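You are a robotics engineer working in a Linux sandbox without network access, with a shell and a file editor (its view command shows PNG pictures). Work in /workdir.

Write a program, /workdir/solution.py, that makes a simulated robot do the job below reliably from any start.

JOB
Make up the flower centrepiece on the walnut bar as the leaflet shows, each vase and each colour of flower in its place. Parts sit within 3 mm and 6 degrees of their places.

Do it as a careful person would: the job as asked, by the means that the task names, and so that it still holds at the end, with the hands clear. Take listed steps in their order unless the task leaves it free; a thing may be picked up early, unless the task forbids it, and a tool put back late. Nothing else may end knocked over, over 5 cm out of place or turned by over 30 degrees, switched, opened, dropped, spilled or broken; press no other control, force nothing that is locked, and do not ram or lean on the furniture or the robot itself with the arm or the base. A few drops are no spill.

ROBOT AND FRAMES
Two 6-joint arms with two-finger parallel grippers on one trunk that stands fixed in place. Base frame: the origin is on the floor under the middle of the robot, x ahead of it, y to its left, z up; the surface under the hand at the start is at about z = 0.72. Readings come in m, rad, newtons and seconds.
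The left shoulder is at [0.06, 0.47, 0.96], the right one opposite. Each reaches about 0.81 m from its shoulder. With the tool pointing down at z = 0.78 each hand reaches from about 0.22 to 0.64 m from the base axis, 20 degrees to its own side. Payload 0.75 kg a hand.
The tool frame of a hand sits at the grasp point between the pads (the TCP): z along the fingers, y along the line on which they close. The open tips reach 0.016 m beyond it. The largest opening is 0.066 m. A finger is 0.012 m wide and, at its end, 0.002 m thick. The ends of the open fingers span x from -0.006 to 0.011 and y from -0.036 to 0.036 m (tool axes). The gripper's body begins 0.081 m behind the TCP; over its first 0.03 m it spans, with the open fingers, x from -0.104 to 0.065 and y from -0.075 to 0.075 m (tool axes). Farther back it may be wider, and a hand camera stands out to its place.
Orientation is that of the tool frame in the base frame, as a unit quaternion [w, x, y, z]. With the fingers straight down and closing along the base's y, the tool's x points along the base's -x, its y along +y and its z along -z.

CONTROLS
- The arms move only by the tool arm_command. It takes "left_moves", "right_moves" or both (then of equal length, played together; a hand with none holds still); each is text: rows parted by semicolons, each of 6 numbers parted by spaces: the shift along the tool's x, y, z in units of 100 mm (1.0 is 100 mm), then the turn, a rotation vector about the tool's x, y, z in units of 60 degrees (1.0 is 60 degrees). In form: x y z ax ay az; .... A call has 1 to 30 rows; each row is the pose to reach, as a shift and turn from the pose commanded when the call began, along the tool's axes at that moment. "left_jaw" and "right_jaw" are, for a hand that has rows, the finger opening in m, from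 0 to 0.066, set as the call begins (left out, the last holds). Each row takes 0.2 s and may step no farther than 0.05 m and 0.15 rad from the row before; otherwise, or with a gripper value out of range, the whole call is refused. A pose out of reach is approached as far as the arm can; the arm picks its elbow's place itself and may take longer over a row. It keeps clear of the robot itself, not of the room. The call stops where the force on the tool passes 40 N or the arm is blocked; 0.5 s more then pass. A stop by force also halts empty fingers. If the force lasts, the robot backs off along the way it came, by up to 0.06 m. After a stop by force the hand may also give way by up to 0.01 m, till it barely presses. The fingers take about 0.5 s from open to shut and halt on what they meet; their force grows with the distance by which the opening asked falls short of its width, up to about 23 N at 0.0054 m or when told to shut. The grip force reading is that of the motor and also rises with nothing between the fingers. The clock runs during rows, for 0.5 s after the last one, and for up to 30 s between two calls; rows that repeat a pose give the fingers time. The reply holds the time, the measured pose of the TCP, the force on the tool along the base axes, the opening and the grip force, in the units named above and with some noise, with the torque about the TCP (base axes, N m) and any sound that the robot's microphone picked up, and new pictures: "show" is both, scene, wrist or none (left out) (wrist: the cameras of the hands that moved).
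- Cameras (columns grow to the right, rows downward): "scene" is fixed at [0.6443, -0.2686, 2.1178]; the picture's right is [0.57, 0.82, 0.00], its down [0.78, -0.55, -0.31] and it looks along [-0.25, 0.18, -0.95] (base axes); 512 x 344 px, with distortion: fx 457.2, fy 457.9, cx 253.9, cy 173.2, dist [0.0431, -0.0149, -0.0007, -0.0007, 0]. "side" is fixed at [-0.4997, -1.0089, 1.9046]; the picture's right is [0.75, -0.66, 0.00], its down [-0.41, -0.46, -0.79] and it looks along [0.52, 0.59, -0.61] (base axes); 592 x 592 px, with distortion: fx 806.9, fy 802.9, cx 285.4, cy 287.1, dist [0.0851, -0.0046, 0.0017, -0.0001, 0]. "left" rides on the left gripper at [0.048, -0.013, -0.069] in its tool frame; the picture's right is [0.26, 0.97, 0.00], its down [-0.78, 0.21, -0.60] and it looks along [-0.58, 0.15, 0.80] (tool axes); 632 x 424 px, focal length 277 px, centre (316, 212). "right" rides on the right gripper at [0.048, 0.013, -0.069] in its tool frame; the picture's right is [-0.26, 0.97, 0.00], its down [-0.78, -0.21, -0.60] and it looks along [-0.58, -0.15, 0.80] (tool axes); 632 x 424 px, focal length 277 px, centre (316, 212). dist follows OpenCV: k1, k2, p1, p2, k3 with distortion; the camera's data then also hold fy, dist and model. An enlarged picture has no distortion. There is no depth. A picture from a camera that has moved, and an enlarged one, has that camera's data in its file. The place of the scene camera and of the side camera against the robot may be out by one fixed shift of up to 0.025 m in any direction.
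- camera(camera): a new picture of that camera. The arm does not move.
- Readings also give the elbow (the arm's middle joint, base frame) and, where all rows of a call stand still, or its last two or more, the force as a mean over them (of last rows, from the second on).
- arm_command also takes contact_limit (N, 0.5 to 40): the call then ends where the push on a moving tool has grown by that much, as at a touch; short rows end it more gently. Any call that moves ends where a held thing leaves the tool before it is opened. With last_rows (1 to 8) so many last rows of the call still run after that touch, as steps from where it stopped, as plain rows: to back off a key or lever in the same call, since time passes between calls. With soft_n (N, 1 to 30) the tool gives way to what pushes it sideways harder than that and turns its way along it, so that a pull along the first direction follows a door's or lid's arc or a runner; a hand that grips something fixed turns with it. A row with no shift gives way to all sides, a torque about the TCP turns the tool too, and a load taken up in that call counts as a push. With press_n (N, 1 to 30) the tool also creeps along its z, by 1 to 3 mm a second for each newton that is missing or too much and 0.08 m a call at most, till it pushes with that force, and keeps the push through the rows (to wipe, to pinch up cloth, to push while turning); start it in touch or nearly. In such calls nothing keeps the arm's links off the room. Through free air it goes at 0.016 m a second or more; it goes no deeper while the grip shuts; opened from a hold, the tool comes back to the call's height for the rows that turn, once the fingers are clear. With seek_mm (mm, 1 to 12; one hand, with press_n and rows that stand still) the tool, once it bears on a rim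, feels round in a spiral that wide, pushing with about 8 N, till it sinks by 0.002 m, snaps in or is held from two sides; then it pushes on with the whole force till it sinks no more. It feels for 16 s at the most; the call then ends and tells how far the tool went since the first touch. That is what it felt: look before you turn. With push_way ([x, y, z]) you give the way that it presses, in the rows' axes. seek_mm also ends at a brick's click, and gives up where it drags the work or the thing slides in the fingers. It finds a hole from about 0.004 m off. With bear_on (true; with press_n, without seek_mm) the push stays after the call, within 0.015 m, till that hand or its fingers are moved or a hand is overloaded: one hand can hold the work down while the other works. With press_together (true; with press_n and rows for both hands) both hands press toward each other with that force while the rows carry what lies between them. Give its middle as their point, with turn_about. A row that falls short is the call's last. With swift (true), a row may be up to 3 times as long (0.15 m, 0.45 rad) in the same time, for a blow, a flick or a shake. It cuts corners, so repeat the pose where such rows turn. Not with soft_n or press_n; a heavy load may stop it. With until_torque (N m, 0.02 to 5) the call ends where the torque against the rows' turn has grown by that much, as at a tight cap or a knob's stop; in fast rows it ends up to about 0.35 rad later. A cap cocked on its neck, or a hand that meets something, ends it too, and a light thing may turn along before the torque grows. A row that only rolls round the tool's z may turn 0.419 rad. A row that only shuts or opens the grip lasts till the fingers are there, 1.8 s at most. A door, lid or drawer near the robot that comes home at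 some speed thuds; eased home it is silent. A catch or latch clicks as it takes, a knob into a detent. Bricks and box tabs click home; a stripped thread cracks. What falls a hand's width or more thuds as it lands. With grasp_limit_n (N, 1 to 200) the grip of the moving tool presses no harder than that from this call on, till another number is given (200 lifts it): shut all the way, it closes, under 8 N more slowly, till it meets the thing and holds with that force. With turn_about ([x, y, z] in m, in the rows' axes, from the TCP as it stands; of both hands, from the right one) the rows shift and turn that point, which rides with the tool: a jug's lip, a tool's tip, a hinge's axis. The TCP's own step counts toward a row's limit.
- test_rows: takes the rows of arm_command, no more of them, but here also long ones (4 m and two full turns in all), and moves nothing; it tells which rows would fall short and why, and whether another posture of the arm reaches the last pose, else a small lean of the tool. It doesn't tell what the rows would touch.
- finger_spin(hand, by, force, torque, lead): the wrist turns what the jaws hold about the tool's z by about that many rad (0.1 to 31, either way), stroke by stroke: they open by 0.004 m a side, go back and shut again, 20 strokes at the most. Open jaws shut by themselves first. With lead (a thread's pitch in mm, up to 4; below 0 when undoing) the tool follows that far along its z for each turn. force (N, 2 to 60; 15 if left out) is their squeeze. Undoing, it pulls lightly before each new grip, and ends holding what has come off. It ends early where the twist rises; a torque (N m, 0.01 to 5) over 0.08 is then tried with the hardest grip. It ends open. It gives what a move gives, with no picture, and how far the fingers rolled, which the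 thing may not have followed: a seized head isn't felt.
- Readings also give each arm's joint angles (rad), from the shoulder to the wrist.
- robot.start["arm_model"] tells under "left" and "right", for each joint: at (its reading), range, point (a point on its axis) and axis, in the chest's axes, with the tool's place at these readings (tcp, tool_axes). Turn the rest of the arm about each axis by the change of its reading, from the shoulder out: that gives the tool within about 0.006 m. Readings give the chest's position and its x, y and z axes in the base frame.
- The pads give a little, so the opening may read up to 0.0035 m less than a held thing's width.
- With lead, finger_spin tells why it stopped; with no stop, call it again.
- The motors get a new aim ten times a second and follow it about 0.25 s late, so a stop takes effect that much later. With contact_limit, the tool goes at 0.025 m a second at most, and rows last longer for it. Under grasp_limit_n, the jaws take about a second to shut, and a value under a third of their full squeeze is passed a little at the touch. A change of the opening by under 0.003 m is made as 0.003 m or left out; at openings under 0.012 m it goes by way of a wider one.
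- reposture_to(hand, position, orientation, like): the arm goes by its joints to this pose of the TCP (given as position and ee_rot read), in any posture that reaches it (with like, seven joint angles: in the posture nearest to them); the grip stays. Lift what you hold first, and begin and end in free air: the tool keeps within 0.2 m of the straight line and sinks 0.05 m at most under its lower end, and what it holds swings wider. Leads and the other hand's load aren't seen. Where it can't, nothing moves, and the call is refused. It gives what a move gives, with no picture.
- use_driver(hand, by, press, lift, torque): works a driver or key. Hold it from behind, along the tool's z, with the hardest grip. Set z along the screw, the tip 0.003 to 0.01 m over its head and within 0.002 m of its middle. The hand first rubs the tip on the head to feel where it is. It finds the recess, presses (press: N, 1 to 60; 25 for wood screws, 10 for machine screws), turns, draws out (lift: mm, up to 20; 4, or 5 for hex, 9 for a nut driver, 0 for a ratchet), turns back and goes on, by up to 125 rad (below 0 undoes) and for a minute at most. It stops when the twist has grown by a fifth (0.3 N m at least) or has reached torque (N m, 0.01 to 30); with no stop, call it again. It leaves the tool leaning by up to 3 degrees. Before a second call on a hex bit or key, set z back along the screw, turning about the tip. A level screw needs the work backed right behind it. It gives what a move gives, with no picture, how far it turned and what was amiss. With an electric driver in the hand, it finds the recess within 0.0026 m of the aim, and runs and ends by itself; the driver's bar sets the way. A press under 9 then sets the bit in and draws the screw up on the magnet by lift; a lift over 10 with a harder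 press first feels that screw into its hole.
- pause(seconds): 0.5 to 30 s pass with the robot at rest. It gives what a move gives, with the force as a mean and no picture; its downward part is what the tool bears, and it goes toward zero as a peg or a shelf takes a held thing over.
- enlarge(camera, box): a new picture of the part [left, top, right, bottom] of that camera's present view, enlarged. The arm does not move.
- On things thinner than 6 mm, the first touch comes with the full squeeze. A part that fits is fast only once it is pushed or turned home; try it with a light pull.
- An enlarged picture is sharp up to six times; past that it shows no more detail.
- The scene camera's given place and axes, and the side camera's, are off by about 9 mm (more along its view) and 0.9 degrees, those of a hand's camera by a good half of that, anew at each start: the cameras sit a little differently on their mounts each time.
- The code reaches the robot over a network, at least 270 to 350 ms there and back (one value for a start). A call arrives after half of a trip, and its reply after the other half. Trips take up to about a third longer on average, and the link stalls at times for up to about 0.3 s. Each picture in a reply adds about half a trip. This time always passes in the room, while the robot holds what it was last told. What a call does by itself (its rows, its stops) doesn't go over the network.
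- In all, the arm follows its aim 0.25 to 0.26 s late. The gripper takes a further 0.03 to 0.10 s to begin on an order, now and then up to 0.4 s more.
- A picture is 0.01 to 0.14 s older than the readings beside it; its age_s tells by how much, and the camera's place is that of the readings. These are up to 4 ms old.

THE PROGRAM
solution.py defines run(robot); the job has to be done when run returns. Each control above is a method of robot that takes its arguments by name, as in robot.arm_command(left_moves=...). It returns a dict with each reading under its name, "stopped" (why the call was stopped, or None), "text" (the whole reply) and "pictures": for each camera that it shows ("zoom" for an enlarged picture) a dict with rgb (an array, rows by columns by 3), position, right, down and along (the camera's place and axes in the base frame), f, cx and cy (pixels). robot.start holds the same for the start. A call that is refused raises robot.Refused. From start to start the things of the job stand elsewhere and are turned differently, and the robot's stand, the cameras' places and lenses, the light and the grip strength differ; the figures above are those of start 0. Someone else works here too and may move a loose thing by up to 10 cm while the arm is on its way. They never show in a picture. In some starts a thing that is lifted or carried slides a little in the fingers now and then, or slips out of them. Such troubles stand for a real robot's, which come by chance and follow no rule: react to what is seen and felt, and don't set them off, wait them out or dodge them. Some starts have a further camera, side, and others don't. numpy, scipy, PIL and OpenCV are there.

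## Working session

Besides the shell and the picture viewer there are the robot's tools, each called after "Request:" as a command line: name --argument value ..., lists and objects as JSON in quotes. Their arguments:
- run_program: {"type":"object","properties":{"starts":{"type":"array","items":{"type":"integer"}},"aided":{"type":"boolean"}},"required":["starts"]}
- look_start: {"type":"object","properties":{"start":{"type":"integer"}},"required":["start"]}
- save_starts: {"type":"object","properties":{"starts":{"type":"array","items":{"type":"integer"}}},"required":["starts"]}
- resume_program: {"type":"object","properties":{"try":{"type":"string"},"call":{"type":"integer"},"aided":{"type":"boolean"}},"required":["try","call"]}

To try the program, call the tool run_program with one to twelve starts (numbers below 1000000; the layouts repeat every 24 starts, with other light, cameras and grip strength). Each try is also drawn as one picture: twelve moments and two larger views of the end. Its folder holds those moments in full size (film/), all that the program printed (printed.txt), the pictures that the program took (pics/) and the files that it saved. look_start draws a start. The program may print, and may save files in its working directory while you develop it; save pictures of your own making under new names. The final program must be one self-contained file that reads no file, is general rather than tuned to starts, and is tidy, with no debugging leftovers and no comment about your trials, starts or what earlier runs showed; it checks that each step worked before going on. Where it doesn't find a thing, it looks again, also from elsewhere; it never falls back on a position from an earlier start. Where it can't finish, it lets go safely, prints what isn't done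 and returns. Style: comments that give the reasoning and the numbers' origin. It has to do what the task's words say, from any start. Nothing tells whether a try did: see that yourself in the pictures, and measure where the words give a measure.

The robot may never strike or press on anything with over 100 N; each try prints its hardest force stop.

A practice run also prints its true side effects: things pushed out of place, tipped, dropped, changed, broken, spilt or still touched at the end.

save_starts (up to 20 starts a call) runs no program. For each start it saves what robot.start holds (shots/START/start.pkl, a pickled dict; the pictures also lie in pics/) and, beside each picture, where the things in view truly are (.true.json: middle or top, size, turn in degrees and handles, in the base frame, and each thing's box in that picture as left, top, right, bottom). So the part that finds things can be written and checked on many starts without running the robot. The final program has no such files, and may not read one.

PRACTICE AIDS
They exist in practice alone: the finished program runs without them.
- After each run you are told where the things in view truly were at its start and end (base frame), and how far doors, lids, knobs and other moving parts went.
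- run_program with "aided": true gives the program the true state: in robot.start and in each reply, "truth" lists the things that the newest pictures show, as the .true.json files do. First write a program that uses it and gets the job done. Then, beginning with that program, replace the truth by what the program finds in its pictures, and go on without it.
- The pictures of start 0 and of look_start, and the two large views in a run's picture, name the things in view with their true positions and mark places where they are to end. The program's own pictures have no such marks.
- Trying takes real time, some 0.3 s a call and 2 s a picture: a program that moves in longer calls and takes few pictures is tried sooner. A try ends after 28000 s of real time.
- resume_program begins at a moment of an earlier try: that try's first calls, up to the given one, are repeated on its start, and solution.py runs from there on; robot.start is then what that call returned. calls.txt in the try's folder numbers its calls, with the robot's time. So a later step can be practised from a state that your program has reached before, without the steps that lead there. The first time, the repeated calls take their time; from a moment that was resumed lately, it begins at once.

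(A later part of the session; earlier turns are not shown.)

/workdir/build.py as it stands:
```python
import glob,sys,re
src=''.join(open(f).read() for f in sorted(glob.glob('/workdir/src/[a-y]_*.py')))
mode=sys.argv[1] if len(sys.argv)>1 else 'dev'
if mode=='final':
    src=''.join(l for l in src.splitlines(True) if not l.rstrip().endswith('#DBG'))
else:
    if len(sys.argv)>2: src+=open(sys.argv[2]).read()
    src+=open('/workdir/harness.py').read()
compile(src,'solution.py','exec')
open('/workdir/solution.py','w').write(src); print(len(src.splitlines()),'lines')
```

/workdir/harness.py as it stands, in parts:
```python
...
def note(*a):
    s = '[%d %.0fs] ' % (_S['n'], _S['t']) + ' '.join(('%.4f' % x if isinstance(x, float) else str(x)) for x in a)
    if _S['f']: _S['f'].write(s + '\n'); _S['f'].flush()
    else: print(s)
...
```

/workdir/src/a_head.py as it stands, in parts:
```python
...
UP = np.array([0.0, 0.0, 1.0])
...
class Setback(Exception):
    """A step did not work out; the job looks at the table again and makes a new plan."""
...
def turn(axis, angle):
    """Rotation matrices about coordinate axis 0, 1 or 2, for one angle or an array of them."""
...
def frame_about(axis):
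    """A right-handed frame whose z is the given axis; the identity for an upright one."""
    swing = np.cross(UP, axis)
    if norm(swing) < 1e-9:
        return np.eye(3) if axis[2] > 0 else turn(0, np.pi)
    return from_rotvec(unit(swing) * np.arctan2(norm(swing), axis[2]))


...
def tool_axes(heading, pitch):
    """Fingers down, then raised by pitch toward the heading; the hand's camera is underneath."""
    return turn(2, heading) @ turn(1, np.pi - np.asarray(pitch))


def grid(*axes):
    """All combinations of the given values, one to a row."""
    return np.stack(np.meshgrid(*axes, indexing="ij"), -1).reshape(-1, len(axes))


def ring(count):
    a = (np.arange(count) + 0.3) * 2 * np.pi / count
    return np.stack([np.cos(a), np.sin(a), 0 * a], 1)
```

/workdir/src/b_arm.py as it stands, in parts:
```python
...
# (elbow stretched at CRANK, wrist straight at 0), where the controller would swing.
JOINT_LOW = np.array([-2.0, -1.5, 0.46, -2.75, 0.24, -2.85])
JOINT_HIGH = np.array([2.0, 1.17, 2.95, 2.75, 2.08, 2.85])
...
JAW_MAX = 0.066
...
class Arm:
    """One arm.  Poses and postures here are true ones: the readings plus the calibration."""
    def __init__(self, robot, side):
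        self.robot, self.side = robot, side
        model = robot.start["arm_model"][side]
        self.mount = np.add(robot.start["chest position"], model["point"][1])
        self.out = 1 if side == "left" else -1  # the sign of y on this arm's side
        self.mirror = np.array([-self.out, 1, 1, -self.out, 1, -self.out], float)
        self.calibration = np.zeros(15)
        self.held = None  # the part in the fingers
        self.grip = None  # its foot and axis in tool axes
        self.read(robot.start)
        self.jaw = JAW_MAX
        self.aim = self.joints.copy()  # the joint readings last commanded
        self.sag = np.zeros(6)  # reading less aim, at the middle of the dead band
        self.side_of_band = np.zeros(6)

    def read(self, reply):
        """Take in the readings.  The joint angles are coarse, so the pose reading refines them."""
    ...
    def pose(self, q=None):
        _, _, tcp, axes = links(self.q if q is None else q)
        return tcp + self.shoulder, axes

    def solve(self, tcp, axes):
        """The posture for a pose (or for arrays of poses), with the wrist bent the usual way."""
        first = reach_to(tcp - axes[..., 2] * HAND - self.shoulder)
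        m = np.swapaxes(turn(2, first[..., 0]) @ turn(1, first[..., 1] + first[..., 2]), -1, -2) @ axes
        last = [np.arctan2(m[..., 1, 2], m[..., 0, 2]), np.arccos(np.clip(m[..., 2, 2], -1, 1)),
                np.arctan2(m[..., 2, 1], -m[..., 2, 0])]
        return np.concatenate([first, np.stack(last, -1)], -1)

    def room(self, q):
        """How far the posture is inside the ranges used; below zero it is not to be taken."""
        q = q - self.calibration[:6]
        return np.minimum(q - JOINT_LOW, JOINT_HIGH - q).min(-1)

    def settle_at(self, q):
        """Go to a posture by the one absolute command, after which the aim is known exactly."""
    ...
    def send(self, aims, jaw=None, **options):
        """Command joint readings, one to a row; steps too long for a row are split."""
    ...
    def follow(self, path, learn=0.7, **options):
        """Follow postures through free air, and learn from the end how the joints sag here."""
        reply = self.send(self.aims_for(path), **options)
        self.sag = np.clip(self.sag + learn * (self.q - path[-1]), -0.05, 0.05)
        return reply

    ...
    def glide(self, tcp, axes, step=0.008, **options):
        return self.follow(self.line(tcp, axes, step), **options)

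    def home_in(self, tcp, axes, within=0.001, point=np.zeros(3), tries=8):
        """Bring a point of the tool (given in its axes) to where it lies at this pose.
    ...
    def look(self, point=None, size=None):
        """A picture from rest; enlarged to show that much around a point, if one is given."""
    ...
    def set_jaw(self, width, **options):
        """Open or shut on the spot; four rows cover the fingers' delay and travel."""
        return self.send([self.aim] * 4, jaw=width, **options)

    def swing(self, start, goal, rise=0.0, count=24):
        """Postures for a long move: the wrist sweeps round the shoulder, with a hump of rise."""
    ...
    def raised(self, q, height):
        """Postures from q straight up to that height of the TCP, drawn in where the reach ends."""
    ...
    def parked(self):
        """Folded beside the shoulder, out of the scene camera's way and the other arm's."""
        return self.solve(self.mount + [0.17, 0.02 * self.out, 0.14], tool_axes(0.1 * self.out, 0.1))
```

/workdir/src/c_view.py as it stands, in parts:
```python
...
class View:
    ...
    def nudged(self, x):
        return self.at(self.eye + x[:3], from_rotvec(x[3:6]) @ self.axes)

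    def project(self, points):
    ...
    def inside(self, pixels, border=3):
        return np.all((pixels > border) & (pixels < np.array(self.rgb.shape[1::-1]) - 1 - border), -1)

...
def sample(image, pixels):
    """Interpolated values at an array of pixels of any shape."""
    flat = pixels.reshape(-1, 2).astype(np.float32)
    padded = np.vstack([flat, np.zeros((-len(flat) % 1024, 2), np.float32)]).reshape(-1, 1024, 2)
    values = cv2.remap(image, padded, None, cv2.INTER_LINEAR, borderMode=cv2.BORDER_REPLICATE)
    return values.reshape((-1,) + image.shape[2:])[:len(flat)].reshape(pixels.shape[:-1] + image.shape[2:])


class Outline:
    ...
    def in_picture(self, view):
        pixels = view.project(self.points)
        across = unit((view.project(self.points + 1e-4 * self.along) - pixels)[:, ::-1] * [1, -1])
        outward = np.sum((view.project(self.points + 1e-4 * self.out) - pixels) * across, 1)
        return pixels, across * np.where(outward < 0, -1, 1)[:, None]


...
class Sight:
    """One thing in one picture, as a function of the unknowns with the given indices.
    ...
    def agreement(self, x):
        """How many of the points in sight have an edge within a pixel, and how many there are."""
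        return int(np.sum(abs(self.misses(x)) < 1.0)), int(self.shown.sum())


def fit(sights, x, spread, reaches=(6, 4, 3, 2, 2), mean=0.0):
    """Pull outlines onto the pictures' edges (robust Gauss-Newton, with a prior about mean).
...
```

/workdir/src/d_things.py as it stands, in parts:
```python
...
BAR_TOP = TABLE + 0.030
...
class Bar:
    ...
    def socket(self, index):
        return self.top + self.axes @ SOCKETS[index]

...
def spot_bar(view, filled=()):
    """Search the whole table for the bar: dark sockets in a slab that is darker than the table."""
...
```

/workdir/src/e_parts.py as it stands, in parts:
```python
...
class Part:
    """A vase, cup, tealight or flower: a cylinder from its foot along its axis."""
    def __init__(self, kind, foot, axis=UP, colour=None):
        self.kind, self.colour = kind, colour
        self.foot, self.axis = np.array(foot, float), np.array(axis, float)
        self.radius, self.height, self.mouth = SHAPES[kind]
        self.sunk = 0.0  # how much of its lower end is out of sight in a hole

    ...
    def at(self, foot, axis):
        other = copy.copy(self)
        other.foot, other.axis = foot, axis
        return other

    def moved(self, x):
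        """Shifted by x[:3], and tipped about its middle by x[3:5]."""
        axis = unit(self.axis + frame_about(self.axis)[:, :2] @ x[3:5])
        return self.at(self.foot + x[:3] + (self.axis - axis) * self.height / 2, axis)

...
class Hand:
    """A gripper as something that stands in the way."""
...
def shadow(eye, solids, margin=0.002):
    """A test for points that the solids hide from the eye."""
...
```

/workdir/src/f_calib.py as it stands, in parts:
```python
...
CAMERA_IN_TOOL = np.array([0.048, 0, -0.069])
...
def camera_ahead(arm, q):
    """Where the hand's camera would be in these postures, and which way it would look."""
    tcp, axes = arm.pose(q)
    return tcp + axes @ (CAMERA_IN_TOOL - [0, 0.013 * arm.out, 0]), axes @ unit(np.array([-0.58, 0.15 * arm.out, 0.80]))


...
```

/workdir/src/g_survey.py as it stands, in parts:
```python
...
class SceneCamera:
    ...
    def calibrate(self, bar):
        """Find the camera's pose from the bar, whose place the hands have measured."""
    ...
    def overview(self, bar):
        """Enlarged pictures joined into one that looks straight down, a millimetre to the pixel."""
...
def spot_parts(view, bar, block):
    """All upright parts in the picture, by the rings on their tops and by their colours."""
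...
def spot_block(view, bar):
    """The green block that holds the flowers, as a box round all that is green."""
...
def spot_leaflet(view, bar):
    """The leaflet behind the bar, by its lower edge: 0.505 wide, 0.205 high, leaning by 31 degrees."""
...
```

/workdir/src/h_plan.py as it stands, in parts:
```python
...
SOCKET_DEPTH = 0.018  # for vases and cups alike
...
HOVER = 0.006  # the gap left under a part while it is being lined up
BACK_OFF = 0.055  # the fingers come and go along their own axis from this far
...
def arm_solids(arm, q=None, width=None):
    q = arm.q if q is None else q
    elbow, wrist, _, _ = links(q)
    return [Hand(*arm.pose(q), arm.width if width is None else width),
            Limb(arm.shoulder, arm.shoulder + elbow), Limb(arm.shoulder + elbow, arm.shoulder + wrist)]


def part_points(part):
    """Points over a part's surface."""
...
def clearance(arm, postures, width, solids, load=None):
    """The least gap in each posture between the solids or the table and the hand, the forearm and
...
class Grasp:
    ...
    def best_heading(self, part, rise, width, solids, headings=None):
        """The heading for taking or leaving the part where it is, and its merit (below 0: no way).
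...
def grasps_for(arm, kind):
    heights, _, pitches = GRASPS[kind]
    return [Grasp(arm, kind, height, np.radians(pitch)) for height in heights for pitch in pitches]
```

```bash
cd /workdir && python3 - <<'E'
s=open('/workdir/src/b_arm.py').read()
s=s.replace("JOINT_LOW = np.array([-2.0, -1.5, 0.46, -2.75, 0.24, -2.85])","JOINT_LOW = np.array([-2.0, -1.5, 0.42, -2.75, 0.18, -2.85])")
s=s.replace('''    def solve(self''','''    def hold(self, part):
        """Note how the part lies in the fingers."""
        tcp, axes = self.pose()
        self.held, self.grip = part, part.at((part.foot - tcp) @ axes, part.axis @ axes)

    def carried(self):
        """The held part, brought up to date with the hand's pose."""
        tcp, axes = self.pose()
        self.held.foot, self.held.axis = tcp + axes @ self.grip.foot, axes @ self.grip.axis
        return self.held

    def solve(self''')
s=s.replace("self.grip = None  # its foot and axis in tool axes","self.grip = None  # a copy of that part in tool axes")
open('/workdir/src/b_arm.py','w').write(s)
s=open('/workdir/src/c_view.py').read()
s+='''

def best_shift(view, thing, shifts, hidden):
    """Of the given shifts of a thing, the one that lays its outline along most edges."""
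    picture = np.log(cv2.GaussianBlur(view.smooth, (0, 0), 1.2) + 20)
    gx, gy = (cv2.Sobel(picture, cv2.CV_32F, *order) / 8 for order in ((1, 0), (0, 1)))
    size = np.sum(gx ** 2 + gy ** 2, -1) + 0.012 ** 2
    doubled = np.dstack([np.sum(gx ** 2 - gy ** 2, -1) / size, np.sum(2 * gx * gy, -1) / size])
    outline = thing.outline(view.eye)
    _, across = outline.in_picture(view)
    keep = outline.facing & ~hidden(outline.points)
    wanted = np.stack([across[keep, 0] ** 2 - across[keep, 1] ** 2, 2 * across[keep, 0] * across[keep, 1]], 1)
    pixels = view.project(outline.points[keep] + shifts[:, None])
    return shifts[np.sum(np.sum(sample(doubled, pixels) * wanted, -1) * view.inside(pixels), 1).argmax()]
'''
open('/workdir/src/c_view.py','w').write(s)
E
cat > src/i_table.py <<'E'


# ------------------------------------------------------------------- moving about and measuring

class Workplace:
    """What is known of the table, and the ways of moving over it and of looking at it."""

    def __init__(self, robot):
        self.robot = robot
        self.arms = [Arm(robot, "left"), Arm(robot, "right")]
        self.camera = SceneCamera(robot)
        self.bar = self.block = self.leaflet = None
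        self.parts = []

    def other(self, arm):
        return self.arms[1 - self.arms.index(arm)]

    def things(self, *without):
        for arm in self.arms:
            if arm.held:
                arm.carried()
        return [t for t in [self.bar, self.block, self.leaflet] + self.parts if t and t not in without]

    def park(self):
        for arm in self.arms:
            if abs(arm.q - arm.parked()).max() > 0.1:
                self.travel(arm, arm.parked())

    def travel(self, arm, goal, **options):
        """Go up, across and down again, no higher than it takes to pass everything by 0.015."""
        solids = self.things(arm.held) + arm_solids(self.other(arm))
        width = arm.width if arm.held else options.get("jaw", arm.jaw)
        load = part_points(arm.grip) if arm.held else None
        ends = clearance(arm, np.array([arm.q, goal]), width, solids, load)
        best = (-np.inf, None)
        for height in np.arange(0.78, 1.12, 0.03):
            up, down = arm.raised(arm.q, height), arm.raised(goal, height)[::-1]
            across = arm.swing(up[-1], down[0], count=int(abs(up[-1] - down[0]).max() / 0.07) + 4)
            path = np.vstack([up, across, down])
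            gap = clearance(arm, path, width, solids, load)
            wanted = np.r_[np.full(len(up), min(ends[0] - 0.002, 0.004)), np.full(len(across), 0.015),
                           np.full(len(down), min(ends[1] - 0.002, 0.006))]
            spare = min((gap - wanted).min(), arm.room(path).min() + 0.1)
            if spare > best[0]:
                best = (spare, path)
            if spare >= 0:
                break
        note("travel", arm.side, height, best[0])  #DBG
        if best[0] < -0.006:
            raise Setback("no clear way for the %s arm" % arm.side)
        arm.follow(list(best[1][1:]) + [goal], **options)

    def hidden_from(self, view, thing):
        hands = [Hand(*arm.pose(), arm.width, arm is view.arm) for arm in self.arms]
        return shadow(view.eye, self.things(thing) + hands)

    def measure(self, part, views, spread, with_bar=False, reaches=(8, 5, 3, 2, 2)):
        """Fit a part, and the bar with it, to pictures; spread is that of its shift and tip.

        Each camera is given the little freedom that the calibration leaves.  Returns the part as
        measured, the bar, the share of the part's outline that agreed, and the covariance.
        """
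        sights = []
        for i, view in enumerate(views):
            own = list(range(8 + 6 * i, 14 + 6 * i))
            sights.append(Sight(lambda x, v=view, k=own: (v.nudged(x[k]), part.moved(x[:5])),
                                [0, 1, 2, 3, 4] + own, self.hidden_from(view, self.real(part))))
        for i, view in enumerate(views * with_bar):
            own = list(range(8 + 6 * i, 14 + 6 * i))
            sights.append(Sight(lambda x, v=view, k=own: (v.nudged(x[k]), self.bar.moved(x[5:8])),
                                [5, 6, 7] + own, self.hidden_from(view, self.bar)))
        freedom = [[0.0004 if view.arm.held else 0.0008] * 3 + [0.002] * 3 for view in views]
        spread = np.r_[spread, 0.002, 0.002, 0.004, np.ravel(freedom)]
        x, covariance = fit(sights, np.zeros(len(spread)), spread, reaches)
        agreed, shown = np.sum([sight.agreement(x) for sight in sights[:len(views)]], 0)
        note("measure", part.kind, [sight.agreement(x) for sight in sights], 1000 * x[:8], 1000 * np.sqrt(np.diag(covariance)[:5]))  #DBG
        self.last = sights, x  #DBG
        return part.moved(x[:5]), self.bar.moved(x[5:8]), agreed / max(shown, 40), covariance

    def real(self, part):
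        """The listed part of which this is a copy."""
        return next(p for p in self.parts if p.name == part.name)

    def viewpoint(self, arm, targets, across, solids):
        """A posture from which this arm's camera sees the target points, best along across."""
        middle = targets.mean(0)
        bearing, slope, distance, pitch = grid(np.radians(np.arange(-100, 101, 10)), np.radians([22, 30, 38, 48]),
                                               [0.2, 0.26, 0.33, 0.42], np.radians([-22, -10])).T
        bearing = bearing + np.arctan2(*(middle - arm.shoulder)[1::-1])
        ray = np.stack([np.cos(bearing) * np.cos(slope), np.sin(bearing) * np.cos(slope), -np.sin(slope)], 1)
        # The camera looks 36 degrees ahead of the fingers; the target is to lie short of its axis.
        axes = tool_axes(bearing, np.radians(90 - 36) - slope - pitch)
        q = arm.solve(middle - distance[:, None] * ray - axes @ CAMERA_IN_TOOL, axes)
        merit = abs(np.cos(bearing - across)) - 1.5 * distance - abs(slope - 0.55) + np.minimum(arm.room(q), 0.2)
        order = [i for i in np.argsort(-merit) if arm.room(q[i]) > 0.03]
        best = (-np.inf, None)
        for i in order:
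            if merit[i] < best[0]:
                break
            if clearance(arm, q[i:i + 1], JAW_MAX, solids)[0] > 0.022:
                hidden = shadow(camera_ahead(arm, q[i])[0], solids + [Hand(*arm.pose(q[i]), JAW_MAX, True)])(targets)
                if merit[i] - 2 * hidden.mean() > best[0]:
                    best = (merit[i] - 2 * hidden.mean(), q[i])
        note("viewpoint", arm.side, best[0])  #DBG
        if best[1] is None:
            raise Setback("the %s hand finds no place to look from" % arm.side)
        return best[1]
E
python3 - <<'E'
s=open('/workdir/src/e_parts.py').read()
s=s.replace("        self.kind, self.colour = kind, colour\n","        self.kind, self.colour, self.name = kind, colour, object()\n")
open('/workdir/src/e_parts.py','w').write(s)
E
cat > src/j_skills.py <<'E'


# ------------------------------------------------------------------------- taking and placing

class Worker(Workplace):
    def take(self, part, grasp, heading):
        """Measure the part from close by, close the fingers on it and lift it clear."""
        arm = grasp.arm
        tcp, axes = grasp.pose(part.foot, heading, part.axis)
        self.travel(arm, arm.solve(tcp - BACK_OFF * axes[:, 2], axes), jaw=grasp.opening)
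        view = arm.look()
        near = np.arange(-0.012, 0.0121, 0.001)
        shift = best_shift(view, part, grid(near, near, [0]), self.hidden_from(view, part))
        tip = 0.04 if part.kind == "flower" else 0.002
        seen, _, share, _ = self.measure(part.moved(np.r_[shift, 0, 0]), [view], [0.004, 0.004, 0.0005, tip, tip])
        if share < 0.5:
            raise Setback("the %s is not where it was" % part.kind)
        note("take", part.kind, arm.side, np.degrees([grasp.pitch, heading]), grasp.height, 1000 * (seen.foot - part.foot))  #DBG
        part.foot, part.axis = seen.foot, seen.axis
        tcp, axes = grasp.pose(part.foot, heading, part.axis)
        arm.home_in(tcp - 0.8 * BACK_OFF * axes[:, 2], axes, 0.002, tries=3)
        arm.glide(tcp, axes, 0.006)
        miss = arm.home_in(tcp, axes, 0.0012, tries=4)
        arm.set_jaw(0)
        note("shut", miss, arm.width)  #DBG
        if not 2 * part.radius - 0.0045 < arm.width < 2 * part.radius + 0.002:
            raise Setback("the fingers did not close on the %s" % part.kind)
        arm.hold(part)
        arm.grip.foot[1] -= (arm.grip.foot + grasp.height * arm.grip.axis)[1]  # the fingers centre it
        tcp, axes = arm.pose()
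        arm.glide(tcp + (part.sunk + 0.02) * part.axis, axes, 0.006)
        part.sunk = arm.grip.sunk = 0.0

    def pose_for(self, arm, foot, heading):
        """The hand's pose that stands the held part upright at foot, fingers toward the heading."""
        axes = frame_about(arm.grip.axis).T
        sideways = axes[:, 1]
        axes = turn(2, heading + np.pi / 2 - np.arctan2(sideways[1], sideways[0])) @ axes
        return foot - axes @ arm.grip.foot, axes

    def check_grip(self, arm, target):
        """Measure the held part against the bar with both hands' cameras."""
        part = arm.carried()
        views = [arm.look(), self.other(arm).look(part.foot + 0.02 * UP, 0.13)]
        seen, self.bar, share, _ = self.measure(part, views, [0.002] * 3 + [0.03] * 2, True, (10, 6, 4, 3, 2, 2))
        part.foot, part.axis = seen.foot, seen.axis
        arm.hold(part)
        return share

    def let_go(self, arm, grasp):
        arm.carried()
        arm.held = None
        arm.set_jaw(grasp.release)
        tcp, axes = arm.pose()
        arm.glide(tcp - BACK_OFF * axes[:, 2], axes, 0.008)
E
cat > ex/t3.py <<'E'

def run(robot):
    w=Worker(robot); arms=w.arms
    for a in arms: a.settle_at(a.parked())
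    w.bar=calibrate(arms,spot_bar(w.camera.look()))
    w.camera.calibrate(w.bar)
    ov=w.camera.overview(w.bar)
    w.block=spot_block(ov,w.bar); w.leaflet=spot_leaflet(ov,w.bar); w.parts=spot_parts(ov,w.bar,w.block)
    ov.smooth=None; ov.rgb=np.clip(ov.rgb,0,255).astype(np.uint8)
    import pickle
    pickle.dump((ov.__dict__,w.bar.place,[a.calibration for a in arms],w.camera.correction),open('ov.pkl','wb'))
    note([p.colour or p.kind for p in w.parts])
    arm=arms[0]; done=[]; pics=[]
    for k,kind in ((1,'tall'),(3,'tall'),(0,'short'),(2,'short'),(7,'cup')):
        best=(0,)
        for g in grasps_for(arm,kind):
            m,h=g.best_heading(Part(kind,w.bar.socket(k)-SOCKET_DEPTH*UP),.03,g.release,w.things())
            if m>0:
                for p in w.parts:
                    if p.kind==kind and p not in done:
                        m2,h2=g.best_heading(p,.03,g.opening,w.things(p))
                        s=min(m,m2)-.1*g.pitch
                        if s>best[0]: best=(s,g,p,h2,h)
        if best[0]==0: note('none',k); continue
        _,g,p,h2,h=best; done.append(p)
        w.take(p,g,h2)
        sock=w.bar.socket(k)
        q=arm.solve(*w.pose_for(arm,sock+HOVER*UP,h))
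        obs=w.other(arm)
        w.travel(obs,w.viewpoint(obs,sock+ring(8)*.013+.006*UP,h+np.pi/2,w.things(p)+arm_solids(arm,q)))
        w.travel(arm,arm.solve(*w.pose_for(arm,sock+.02*UP,h)))
        def state(tag):
            c=arm.carried(); note(tag,'foot',(1000*(c.foot-w.bar.socket(k))).round(2),'tilt',np.degrees(c.axis[:2]).round(1))
        arm.glide(*w.pose_for(arm,sock+HOVER*UP,h),.004)
        obs.look()
        for it in range(2):
            state('pre'); w.check_grip(arm,k); state('meas')
            pics.append([__import__('copy').copy(s) for s in w.last[0]] and None)
            m=arm.home_in(*w.pose_for(arm,w.bar.socket(k)+.003*UP,h),.0004,arm.grip.foot); state('home')
        for it in range(6):
            tcp,axes=arm.pose(); off=w.bar.socket(k)-arm.carried().foot
            arm.glide(tcp+off-.007*UP,axes,.002,learn=0); state('down')
            if arm.carried().foot[2]<BAR_TOP-.003: break
            w.check_grip(arm,k); state('meas')
            arm.glide(*w.pose_for(arm,w.bar.socket(k)+.002*UP,h),.002); state('up')
            arm.home_in(*w.pose_for(arm,w.bar.socket(k)+.002*UP,h),.0004,arm.grip.foot,4); state('home')
        else:
            note('FAILED',k); print('failed',k); break
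        print(k,it,end='; ')
        tcp,axes=arm.pose(); arm.glide(tcp-.025*UP,axes,.003,learn=0); state('seat')
        tcp,axes=arm.pose(); arm.glide(tcp+.001*UP,axes,.003,learn=0); state('ease')
        w.let_go(arm,g); w.bar.filled+=(k,); p.sunk=BAR_TOP-p.foot[2]
        seen=w.measure(p,[arm.look(),obs.look(p.foot+.05*UP,.15)],[.002,.002,.003,.02,.02],True)[0]
        note('END',k,1000*(seen.foot-w.bar.socket(k)),seen.axis); p.foot,p.axis=seen.foot,seen.axis
        w.travel(obs,obs.parked())
E
python3 build.py dev ex/t3.py
```

```text
1358 lines
```

Request:
run_program --starts '[8,20]'

```text
start 8: the program ran to its end; ended at 318 s after 153 calls; force stops 0; side effects: centre short4 is still touched; picture: runs/012_start8/film.png
truly, at the start (base frame, m): walnut bar middle [0.488, -0.03, 0.735], turned -102.0 degrees; short bud vase middle [0.463, 0.37, 0.757], turned -74.0 degrees; chrysanthemum middle [0.43, -0.302, 0.795], turned -86.0 degrees; tall bud vase middle [0.584, 0.334, 0.772], turned -65.0 degrees; chrysanthemum middle [0.491, -0.356, 0.795], turned -86.0 degrees; short bud vase middle [0.447, 0.309, 0.757], turned -80.0 degrees; chrysanthemum middle [0.373, -0.305, 0.795], turned -86.0 degrees; tall bud vase middle [0.379, 0.208, 0.772], turned -127.0 degrees; chrysanthemum middle [0.377, -0.363, 0.795], turned -86.0 degrees; short bud vase middle [0.45, 0.262, 0.757], turned -112.0 degrees; chrysanthemum middle [0.548, -0.353, 0.795], turned -86.0 degrees; tall bud vase middle [0.548, 0.205, 0.772], turned -97.0 degrees; chrysanthemum middle [0.544, -0.295, 0.795], turned -86.0 degrees; short bud vase middle [0.462, 0.203, 0.757], turned -103.0 degrees; chrysanthemum middle [0.434, -0.36, 0.795], turned -86.0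 degrees; candle cup middle [0.301, 0.007, 0.737], turned -119.0 degrees
truly, at the end (base frame, m): walnut bar middle [0.488, -0.03, 0.735], turned -102.0 degrees; short bud vase middle [0.463, 0.37, 0.757], turned -74.0 degrees; chrysanthemum middle [0.43, -0.302, 0.795], turned -86.0 degrees; tall bud vase middle [0.516, -0.036, 0.784], turned -26.0 degrees; chrysanthemum middle [0.491, -0.356, 0.795], turned -86.0 degrees; short bud vase middle [0.447, 0.309, 0.757], turned -80.0 degrees; chrysanthemum middle [0.373, -0.305, 0.795], turned -86.0 degrees; tall bud vase middle [0.379, 0.208, 0.772], turned -127.0 degrees; chrysanthemum middle [0.377, -0.363, 0.795], turned -86.0 degrees; short bud vase middle [0.45, 0.262, 0.757], turned -112.0 degrees; chrysanthemum middle [0.548, -0.353, 0.795], turned -86.0 degrees; tall bud vase middle [0.538, 0.065, 0.784], turned -111.0 degrees; chrysanthemum middle [0.544, -0.295, 0.795], turned -86.0 degrees; short bud vase middle [0.461, 0.204, 0.775], turned -103.0 degrees; chrysanthemum middle [0.434, -0.36, 0.795], turned -86.0 degrees; candle cup middle [0.301, 0.007, 0.737], turned -119.0 degrees
1 1; 3 0; CRASH UP,h+np.pi/2,w.things(p)+arm_solids(arm,q)))
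    ~~~~~~~~^^^^^^^^^^^^^^^^^^^^^^^^^^^^^^^^^^^^^^^^^^^^^^^^^^^^^^^^^^^^^^^^^^^^^^^^^^^^^^^^^^^^^^^^
  File "solution.py", line 1160, in travel
    raise Setback("no clear way for the %s arm" % arm.side)
<run_path>.Setback: no clear way for the right arm

start 20: the program ran to its end; ended at 260 s after 141 calls; force stops 0; side effects: centre tall3 is still touched; picture: runs/012_start20/film.png
truly, at the start (base frame, m): walnut bar middle [0.438, -0.023, 0.735], turned -93.0 degrees; short bud vase middle [0.371, 0.274, 0.757], turned -67.0 degrees; chrysanthemum middle [0.352, -0.319, 0.795], turned -94.0 degrees; tall bud vase middle [0.597, 0.356, 0.772], turned -63.0 degrees; chrysanthemum middle [0.405, -0.381, 0.795], turned -94.0 degrees; short bud vase middle [0.469, 0.408, 0.757], turned -73.0 degrees; chrysanthemum middle [0.295, -0.316, 0.795], turned -94.0 degrees; tall bud vase middle [0.568, 0.307, 0.772], turned -78.0 degrees; chrysanthemum middle [0.292, -0.374, 0.795], turned -94.0 degrees; short bud vase middle [0.512, 0.287, 0.757], turned -97.0 degrees; chrysanthemum middle [0.462, -0.385, 0.795], turned -94.0 degrees; tall bud vase middle [0.539, 0.205, 0.772], turned -110.0 degrees; chrysanthemum middle [0.466, -0.327, 0.795], turned -94.0 degrees; short bud vase middle [0.464, 0.216, 0.757], turned -115.0 degrees; chrysanthemum middle [0.349, -0.377, 0.795], turned -94.0 degrees; candle cup middle [0.316, -0.001, 0.737], turned -98.0 degrees
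truly, at the end (base frame, m): walnut bar middle [0.438, -0.024, 0.735], turned -93.0 degrees; short bud vase middle [0.371, 0.274, 0.757], turned -67.0 degrees; chrysanthemum middle [0.352, -0.319, 0.795], turned -94.0 degrees; tall bud vase middle [0.597, 0.356, 0.772], turned -63.0 degrees; chrysanthemum middle [0.405, -0.381, 0.795], turned -94.0 degrees; short bud vase middle [0.469, 0.408, 0.757], turned -73.0 degrees; chrysanthemum middle [0.295, -0.316, 0.795], turned -94.0 degrees; tall bud vase middle [0.568, 0.307, 0.772], turned -78.0 degrees; chrysanthemum middle [0.292, -0.374, 0.795], turned -94.0 degrees; short bud vase middle [0.512, 0.287, 0.757], turned -97.0 degrees; chrysanthemum middle [0.462, -0.385, 0.795], turned -94.0 degrees; tall bud vase middle [0.47, 0.08, 0.804], turned -121.0 degrees; chrysanthemum middle [0.466, -0.327, 0.795], turned -94.0 degrees; short bud vase middle [0.464, 0.216, 0.757], turned -115.0 degrees; chrysanthemum middle [0.349, -0.377, 0.795], turned -94.0 degrees; candle cup middle [0.316, -0.001, 0.737], turned -98.0 degrees
failed 1
```

```bash
cd /workdir && grep -v -E "lock|^ " runs/012_start8/notes.txt | cut -c1-200 | sed -n 5,48p; echo; grep -v -E "lock|^ " runs/012_start20/notes.txt | cut -c1-200| sed -n 5,60p | grep -v measure
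```

```text
[53 118s] ['tall', 'tall', 'white', 'tall', 'short', 'red', 'short', 'red', 'white', 'red', 'short', 'short', 'yellow', 'yellow', 'tealight', 'tealight', 'tealight', 'cup', 'cup', 'cup']
[53 118s] travel left 0.7800 0.0108
[55 134s] measure tall [(154, 164)] [ 0.7758 -0.5157 -0.3069  0.2606  0.0106  0.      0.      0.    ] [0.8861 0.8421 0.4354 1.7856 1.6386]
[55 134s] take tall left [ 15.     -28.6062] 0.0880 [ 1.7622 -0.5162 -0.3069]
[60 142s] shut 0.0004 0.0246
[61 144s] viewpoint right 0.7835
[61 144s] travel right 0.7800 0.0181
[62 151s] travel left 0.8700 0.0020
[65 158s] pre foot [-1.69  3.4   3.56] tilt [ 0.4 -0.7]
[68 161s] measure tall [(84, 103), (86, 90), (238, 243), (138, 143)] [ 0.1731  0.5887  0.7134 -2.888  10.5881  0.045  -0.2177  0.0376] [0.402  0.373  0.1584 2.4864 2.0453]
[68 161s] meas foot [-1.42  3.36  4.42] tilt [ 0.2 -0. ]
[76 170s] home foot [-0.56  0.65  0.35] tilt [0.3 0.1]
[76 170s] pre foot [-0.56  0.65  0.35] tilt [0.3 0.1]
[79 173s] measure tall [(99, 105), (68, 75), (231, 237), (134, 145)] [  0.4524  -0.3407  -0.4905 -10.9597   7.9137   0.3      0.1231  -0.5653] [0.4041 0.3741 0.2171 2.3183 1.8213]
[79 173s] meas foot [0.43 0.4  0.04] tilt [-0.4  0.4]
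[87 182s] home foot [ 0.43 -1.62  3.94] tilt [-0.3 -0. ]
[88 184s] down foot [ 2.99 -4.44 -0.67] tilt [-1.   0.7]
[91 187s] measure tall [(91, 93), (70, 76), (244, 250), (142, 152)] [ -0.5299   1.1842   0.082   18.7513 -31.1953   0.1     -0.0903  -0.0406] [0.401  0.3744 0.2091 2.5308 1.9159]
[91 187s] meas foot [ 1.29 -1.61 -0.68] tilt [ 0.1 -1. ]
[92 190s] up foot [-1.1   0.66 -3.64] tilt [ 0.2 -0.4]
[95 193s] home foot [-0.26 -0.25  1.75] tilt [-0.1  0.1]
[96 195s] down foot [-0.89  1.28 -3.3 ] tilt [-0.   0.2]
[97 198s] seat foot [  1.31  -1.54 -17.84] tilt [-0.4  0.7]
[98 199s] ease foot [  0.82  -0.66 -14.73] tilt [-0.2  0.6]
[103 206s] measure tall [(134, 137), (93, 104), (267, 270), (141, 144)] [-0.4426 -0.0061 -3.1621  3.8074 -8.4396 -0.0152  0.1539  0.2054] [0.563  0.5529 0.1501 2.3976 2.2343]
[103 206s] END 1 [  0.1812  -0.2242 -17.896 ] [0.0004 0.0016 1.    ]
[103 206s] travel right 0.7800 0.0028
[104 213s] travel left 0.8700 0.0119
[107 224s] measure tall [(122, 139)] [ 2.2725 -2.3052 -0.2316  0.4399  0.818   0.      0.      0.    ] [0.9244 0.9594 0.4349 1.8023 1.8626]
[107 224s] take tall left [ 45.     -56.4572] 0.0880 [ 2.2494 -0.3481 -0.2316]
[112 232s] shut 0.0005 0.0250
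[113 234s] viewpoint right 0.8627
[113 234s] travel right 0.7800 0.0040
[115 242s] travel left 0.9900 0.0105
[119 257s] pre foot [-2.76 -0.5   3.43] tilt [ 0.5 -0. ]
[122 259s] measure tall [(64, 70), (74, 91), (64, 65), (176, 184)] [  0.4221   0.396   -1.5849 -28.3623   9.5415   0.1417   0.0328   1.0024] [0.4229 0.3913 0.187  2.2966 3.1963]
[122 259s] meas foot [-0.92 -0.21  1.47] tilt [-1.1  0.5]
[130 269s] home foot [ 0.82 -0.07  3.16] tilt [0.  0.2]
[130 269s] pre foot [ 0.82 -0.07  3.16] tilt [0.  0.2]
[133 271s] measure tall [(69, 74), (78, 92), (56, 56), (175, 182)] [ 0.1725  0.1667  0.5975  0.0806 -0.1862 -0.0017  0.0842 -0.0845] [0.4229 0.3909 0.1897 2.2525 2.9104]
[133 271s] meas foot [ 0.89 -0.24  4.21] tilt [-0.   0.2]
[134 273s] home foot [-0.14  0.12  3.4 ] tilt [0.1 0.2]
[135 275s] down foot [ 0.65 -0.6  -3.1 ] tilt [-0.2  0.3]
[136 278s] seat foot [  2.56  -2.13 -16.71] tilt [-0.9  0.4]

[52 126s] ['tall', 'short', 'tall', 'tall', 'short', 'red', 'white', 'red', 'white', 'short', 'red', 'short', 'yellow', 'yellow', 'tealight', 'tealight', 'tealight', 'cup', 'cup', 'cup']
[52 126s] travel left 0.7800 0.0113
[54 142s] take tall left [  0.     -29.0076] 0.0880 [ 0.562   0.1749 -0.0542]
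[60 151s] shut 0.0011 0.0251
[61 153s] viewpoint right 0.7816
[61 153s] travel right 0.7800 0.0489
[62 159s] travel left 0.8700 0.0006
[65 166s] pre foot [-0.19  0.31  7.3 ] tilt [-0.4  0.1]
[68 169s] meas foot [-0.47  1.69  7.11] tilt [-0.5  0.5]
[76 178s] home foot [ 0.37 -0.22  1.68] tilt [-0.2  0.3]
[76 178s] pre foot [ 0.37 -0.22  1.68] tilt [-0.2  0.3]
[79 181s] meas foot [ 0.44 -1.08  0.8 ] tilt [-0.1  0.4]
[87 191s] home foot [0.58 1.65 4.88] tilt [ 0.1 -0. ]
[88 193s] down foot [ 3.17  0.15 -0.98] tilt [-0.6  0.1]
[91 196s] meas foot [ 0.95  2.28 -0.6 ] tilt [ 0.9 -1.3]
[92 198s] up foot [-0.3  -0.18 -2.74] tilt [ 0.4 -0.3]
[96 203s] home foot [-0.03 -0.17  1.78] tilt [-0.1  0.1]
[97 205s] down foot [ 1.91 -2.14 -0.3 ] tilt [-0.4  0.6]
[100 207s] meas foot [ 2.66 -2.31 -0.42] tilt [-1.1  0.7]
[101 210s] up foot [-0.65 -1.57  5.91] tilt [-0.1  0.2]
[105 214s] home foot [1.13 0.23 1.24] tilt [ 0.2 -0.1]
[106 216s] down foot [ 3.17 -0.85 -0.34] tilt [-0.3  0.2]
[109 219s] meas foot [ 3.01 -0.52 -0.45] tilt [-0.2 -0.2]
[110 221s] up foot [-0.87  0.72 -2.51] tilt [ 0.2 -0.1]
[114 226s] home foot [-2.03  1.46 -0.9 ] tilt [ 0.2 -0.2]
[115 228s] down foot [ 1.32 -1.54 -0.75] tilt [-0.2  0.2]
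[118 230s] meas foot [ 1.79 -1.96 -0.89] tilt [-0.4  0.2]
[119 233s] up foot [-1.18 -0.54  2.15] tilt [ 0.2 -0.1]
[123 237s] home foot [0.04 1.91 1.55] tilt [ 0.1 -0.3]
[124 239s] down foot [ 2.35 -0.74 -1.16] tilt [-0.4  0.1]
[127 242s] meas foot [ 1.28 -0.55 -1.09] tilt [-0.  -0.1]
[128 244s] up foot [-0.36 -2.23  0.36] tilt [0.1 0.2]
[132 248s] home foot [ 0.91 -0.03  3.29] tilt [-0.2  0.1]
[133 250s] down foot [ 3.51 -1.22 -0.33] tilt [-0.8  0.4]
[136 253s] meas foot [ 3.41 -1.06 -0.4 ] tilt [-0.7  0.4]
[137 255s] up foot [ 0.93 -0.57  3.85] tilt [-0.1  0.2]
[141 260s] home foot [-0.26  1.39  1.73] tilt [ 0.3 -0.1]
[141 260s] FAILED 1
[141 260s] END real 139 s cpu 19 s
```

```bash
cd /workdir
cat > ex/common.py <<'E'

def setup(robot):
    w=Worker(robot); arms=w.arms
    for a in arms: a.settle_at(a.parked())
    w.bar=calibrate(arms,spot_bar(w.camera.look()))
    w.camera.calibrate(w.bar)
    ov=w.camera.overview(w.bar)
    w.block=spot_block(ov,w.bar); w.leaflet=spot_leaflet(ov,w.bar); w.parts=spot_parts(ov,w.bar,w.block)
    ov.smooth=None; ov.rgb=np.clip(ov.rgb,0,255).astype(np.uint8)
    import pickle
    pickle.dump((ov.__dict__,w.bar.place,[a.calibration for a in arms],w.camera.correction),open('ov.pkl','wb'))
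    note([p.colour or p.kind for p in w.parts])
    return w
def fetch(w,arm,kind,foot,pitch,done=()):
    best=(-9,)
    for g in grasps_for(arm,kind):
        m,h=g.best_heading(Part(kind,foot),.03,g.release,w.things())
        if m>0:
            for p in w.parts:
                if p.kind==kind and p not in done:
                    m2,h2=g.best_heading(p,.03,g.opening,w.things(p))
                    s=min(m,m2)-abs(g.pitch-np.radians(pitch))*2+g.height
                    if s>best[0] and m2>0: best=(s,g,p,h2,h)
    _,g,p,h2,h=best
    w.take(p,g,h2)
    return g,p,h
E
cat ex/common.py > ex/t4.py; cat >> ex/t4.py <<'E'
def run(robot):
    w=setup(robot); arm,obs=w.arms; k=1
    pitch=[0,30,55][int(abs(w.bar.place[2])*1e4)%3]
    g,p,h=fetch(w,arm,'tall',w.bar.socket(k)-SOCKET_DEPTH*UP,pitch)
    sock=w.bar.socket(k); q=arm.solve(*w.pose_for(arm,sock+HOVER*UP,h))
    w.travel(obs,w.viewpoint(obs,sock+ring(8)*.013+.006*UP,h+np.pi/2,w.things(p)+arm_solids(arm,q)))
    w.travel(arm,arm.solve(*w.pose_for(arm,sock+.02*UP,h)))
    obs.look(); rng=np.random.default_rng(1); res=[]
    def state(tag):
        c=arm.carried(); note(tag,'foot',(1000*(c.foot-w.bar.socket(k))).round(1),'tilt',np.degrees(c.axis[:2]).round(1))
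    for it in range(16):
        arm.glide(*w.pose_for(arm,w.bar.socket(k)+.010*UP,h),.004)
        w.check_grip(arm,k); note('grip',1000*arm.grip.foot,np.degrees(arm.grip.axis),'bar',1000*w.bar.place)
        a=rng.uniform(0,7); off=.0015*np.array([np.cos(a),np.sin(a),0])
        arm.home_in(*w.pose_for(arm,w.bar.socket(k)+.007*UP+off,h),.001,arm.grip.foot,3); state('home')
        if it%2==0:
            tcp,axes=arm.pose()
            try:
                r=arm.send([arm.aim]*2,press_n=5,seek_mm=5,push_way=(-UP@axes).tolist()); note('SEEK',r['text'][:300].replace('\n',' ') if it<4 else '')
            except Setback as e: note(e)
            state('seek'); arm.read(robot.pause(seconds=1)); state('after')
            arm.aim=arm.joints-arm.sag; arm.side_of_band[:]=0
        else:
            tcp,axes=w.pose_for(arm,w.bar.socket(k)+off,h)
            arm.glide(tcp-.003*UP,axes,.002,learn=0); state('down')
            s=np.linspace(0,1,58); rad=.003*np.sin(np.pi*s)**.7; ang=s*2*np.pi*5
            path=arm.solve(tcp+np.stack([rad*np.cos(ang),rad*np.sin(ang),-.006-.008*s],1),np.broadcast_to(axes,(58,3,3)))
            arm.follow(list(path[:29]),learn=0); state('spiral1')
            arm.follow(list(path[29:]),learn=0); state('spiral2')
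        res.append(round(1000*(arm.carried().foot[2]-BAR_TOP)))
        tcp,axes=arm.pose(); arm.glide(tcp+(BAR_TOP+.015-arm.carried().foot[2])*UP,axes,.004); state('out')
    print(round(np.degrees(g.pitch)),res[::2],res[1::2])
E
python3 build.py dev ex/t4.py
```

```text
1361 lines
```

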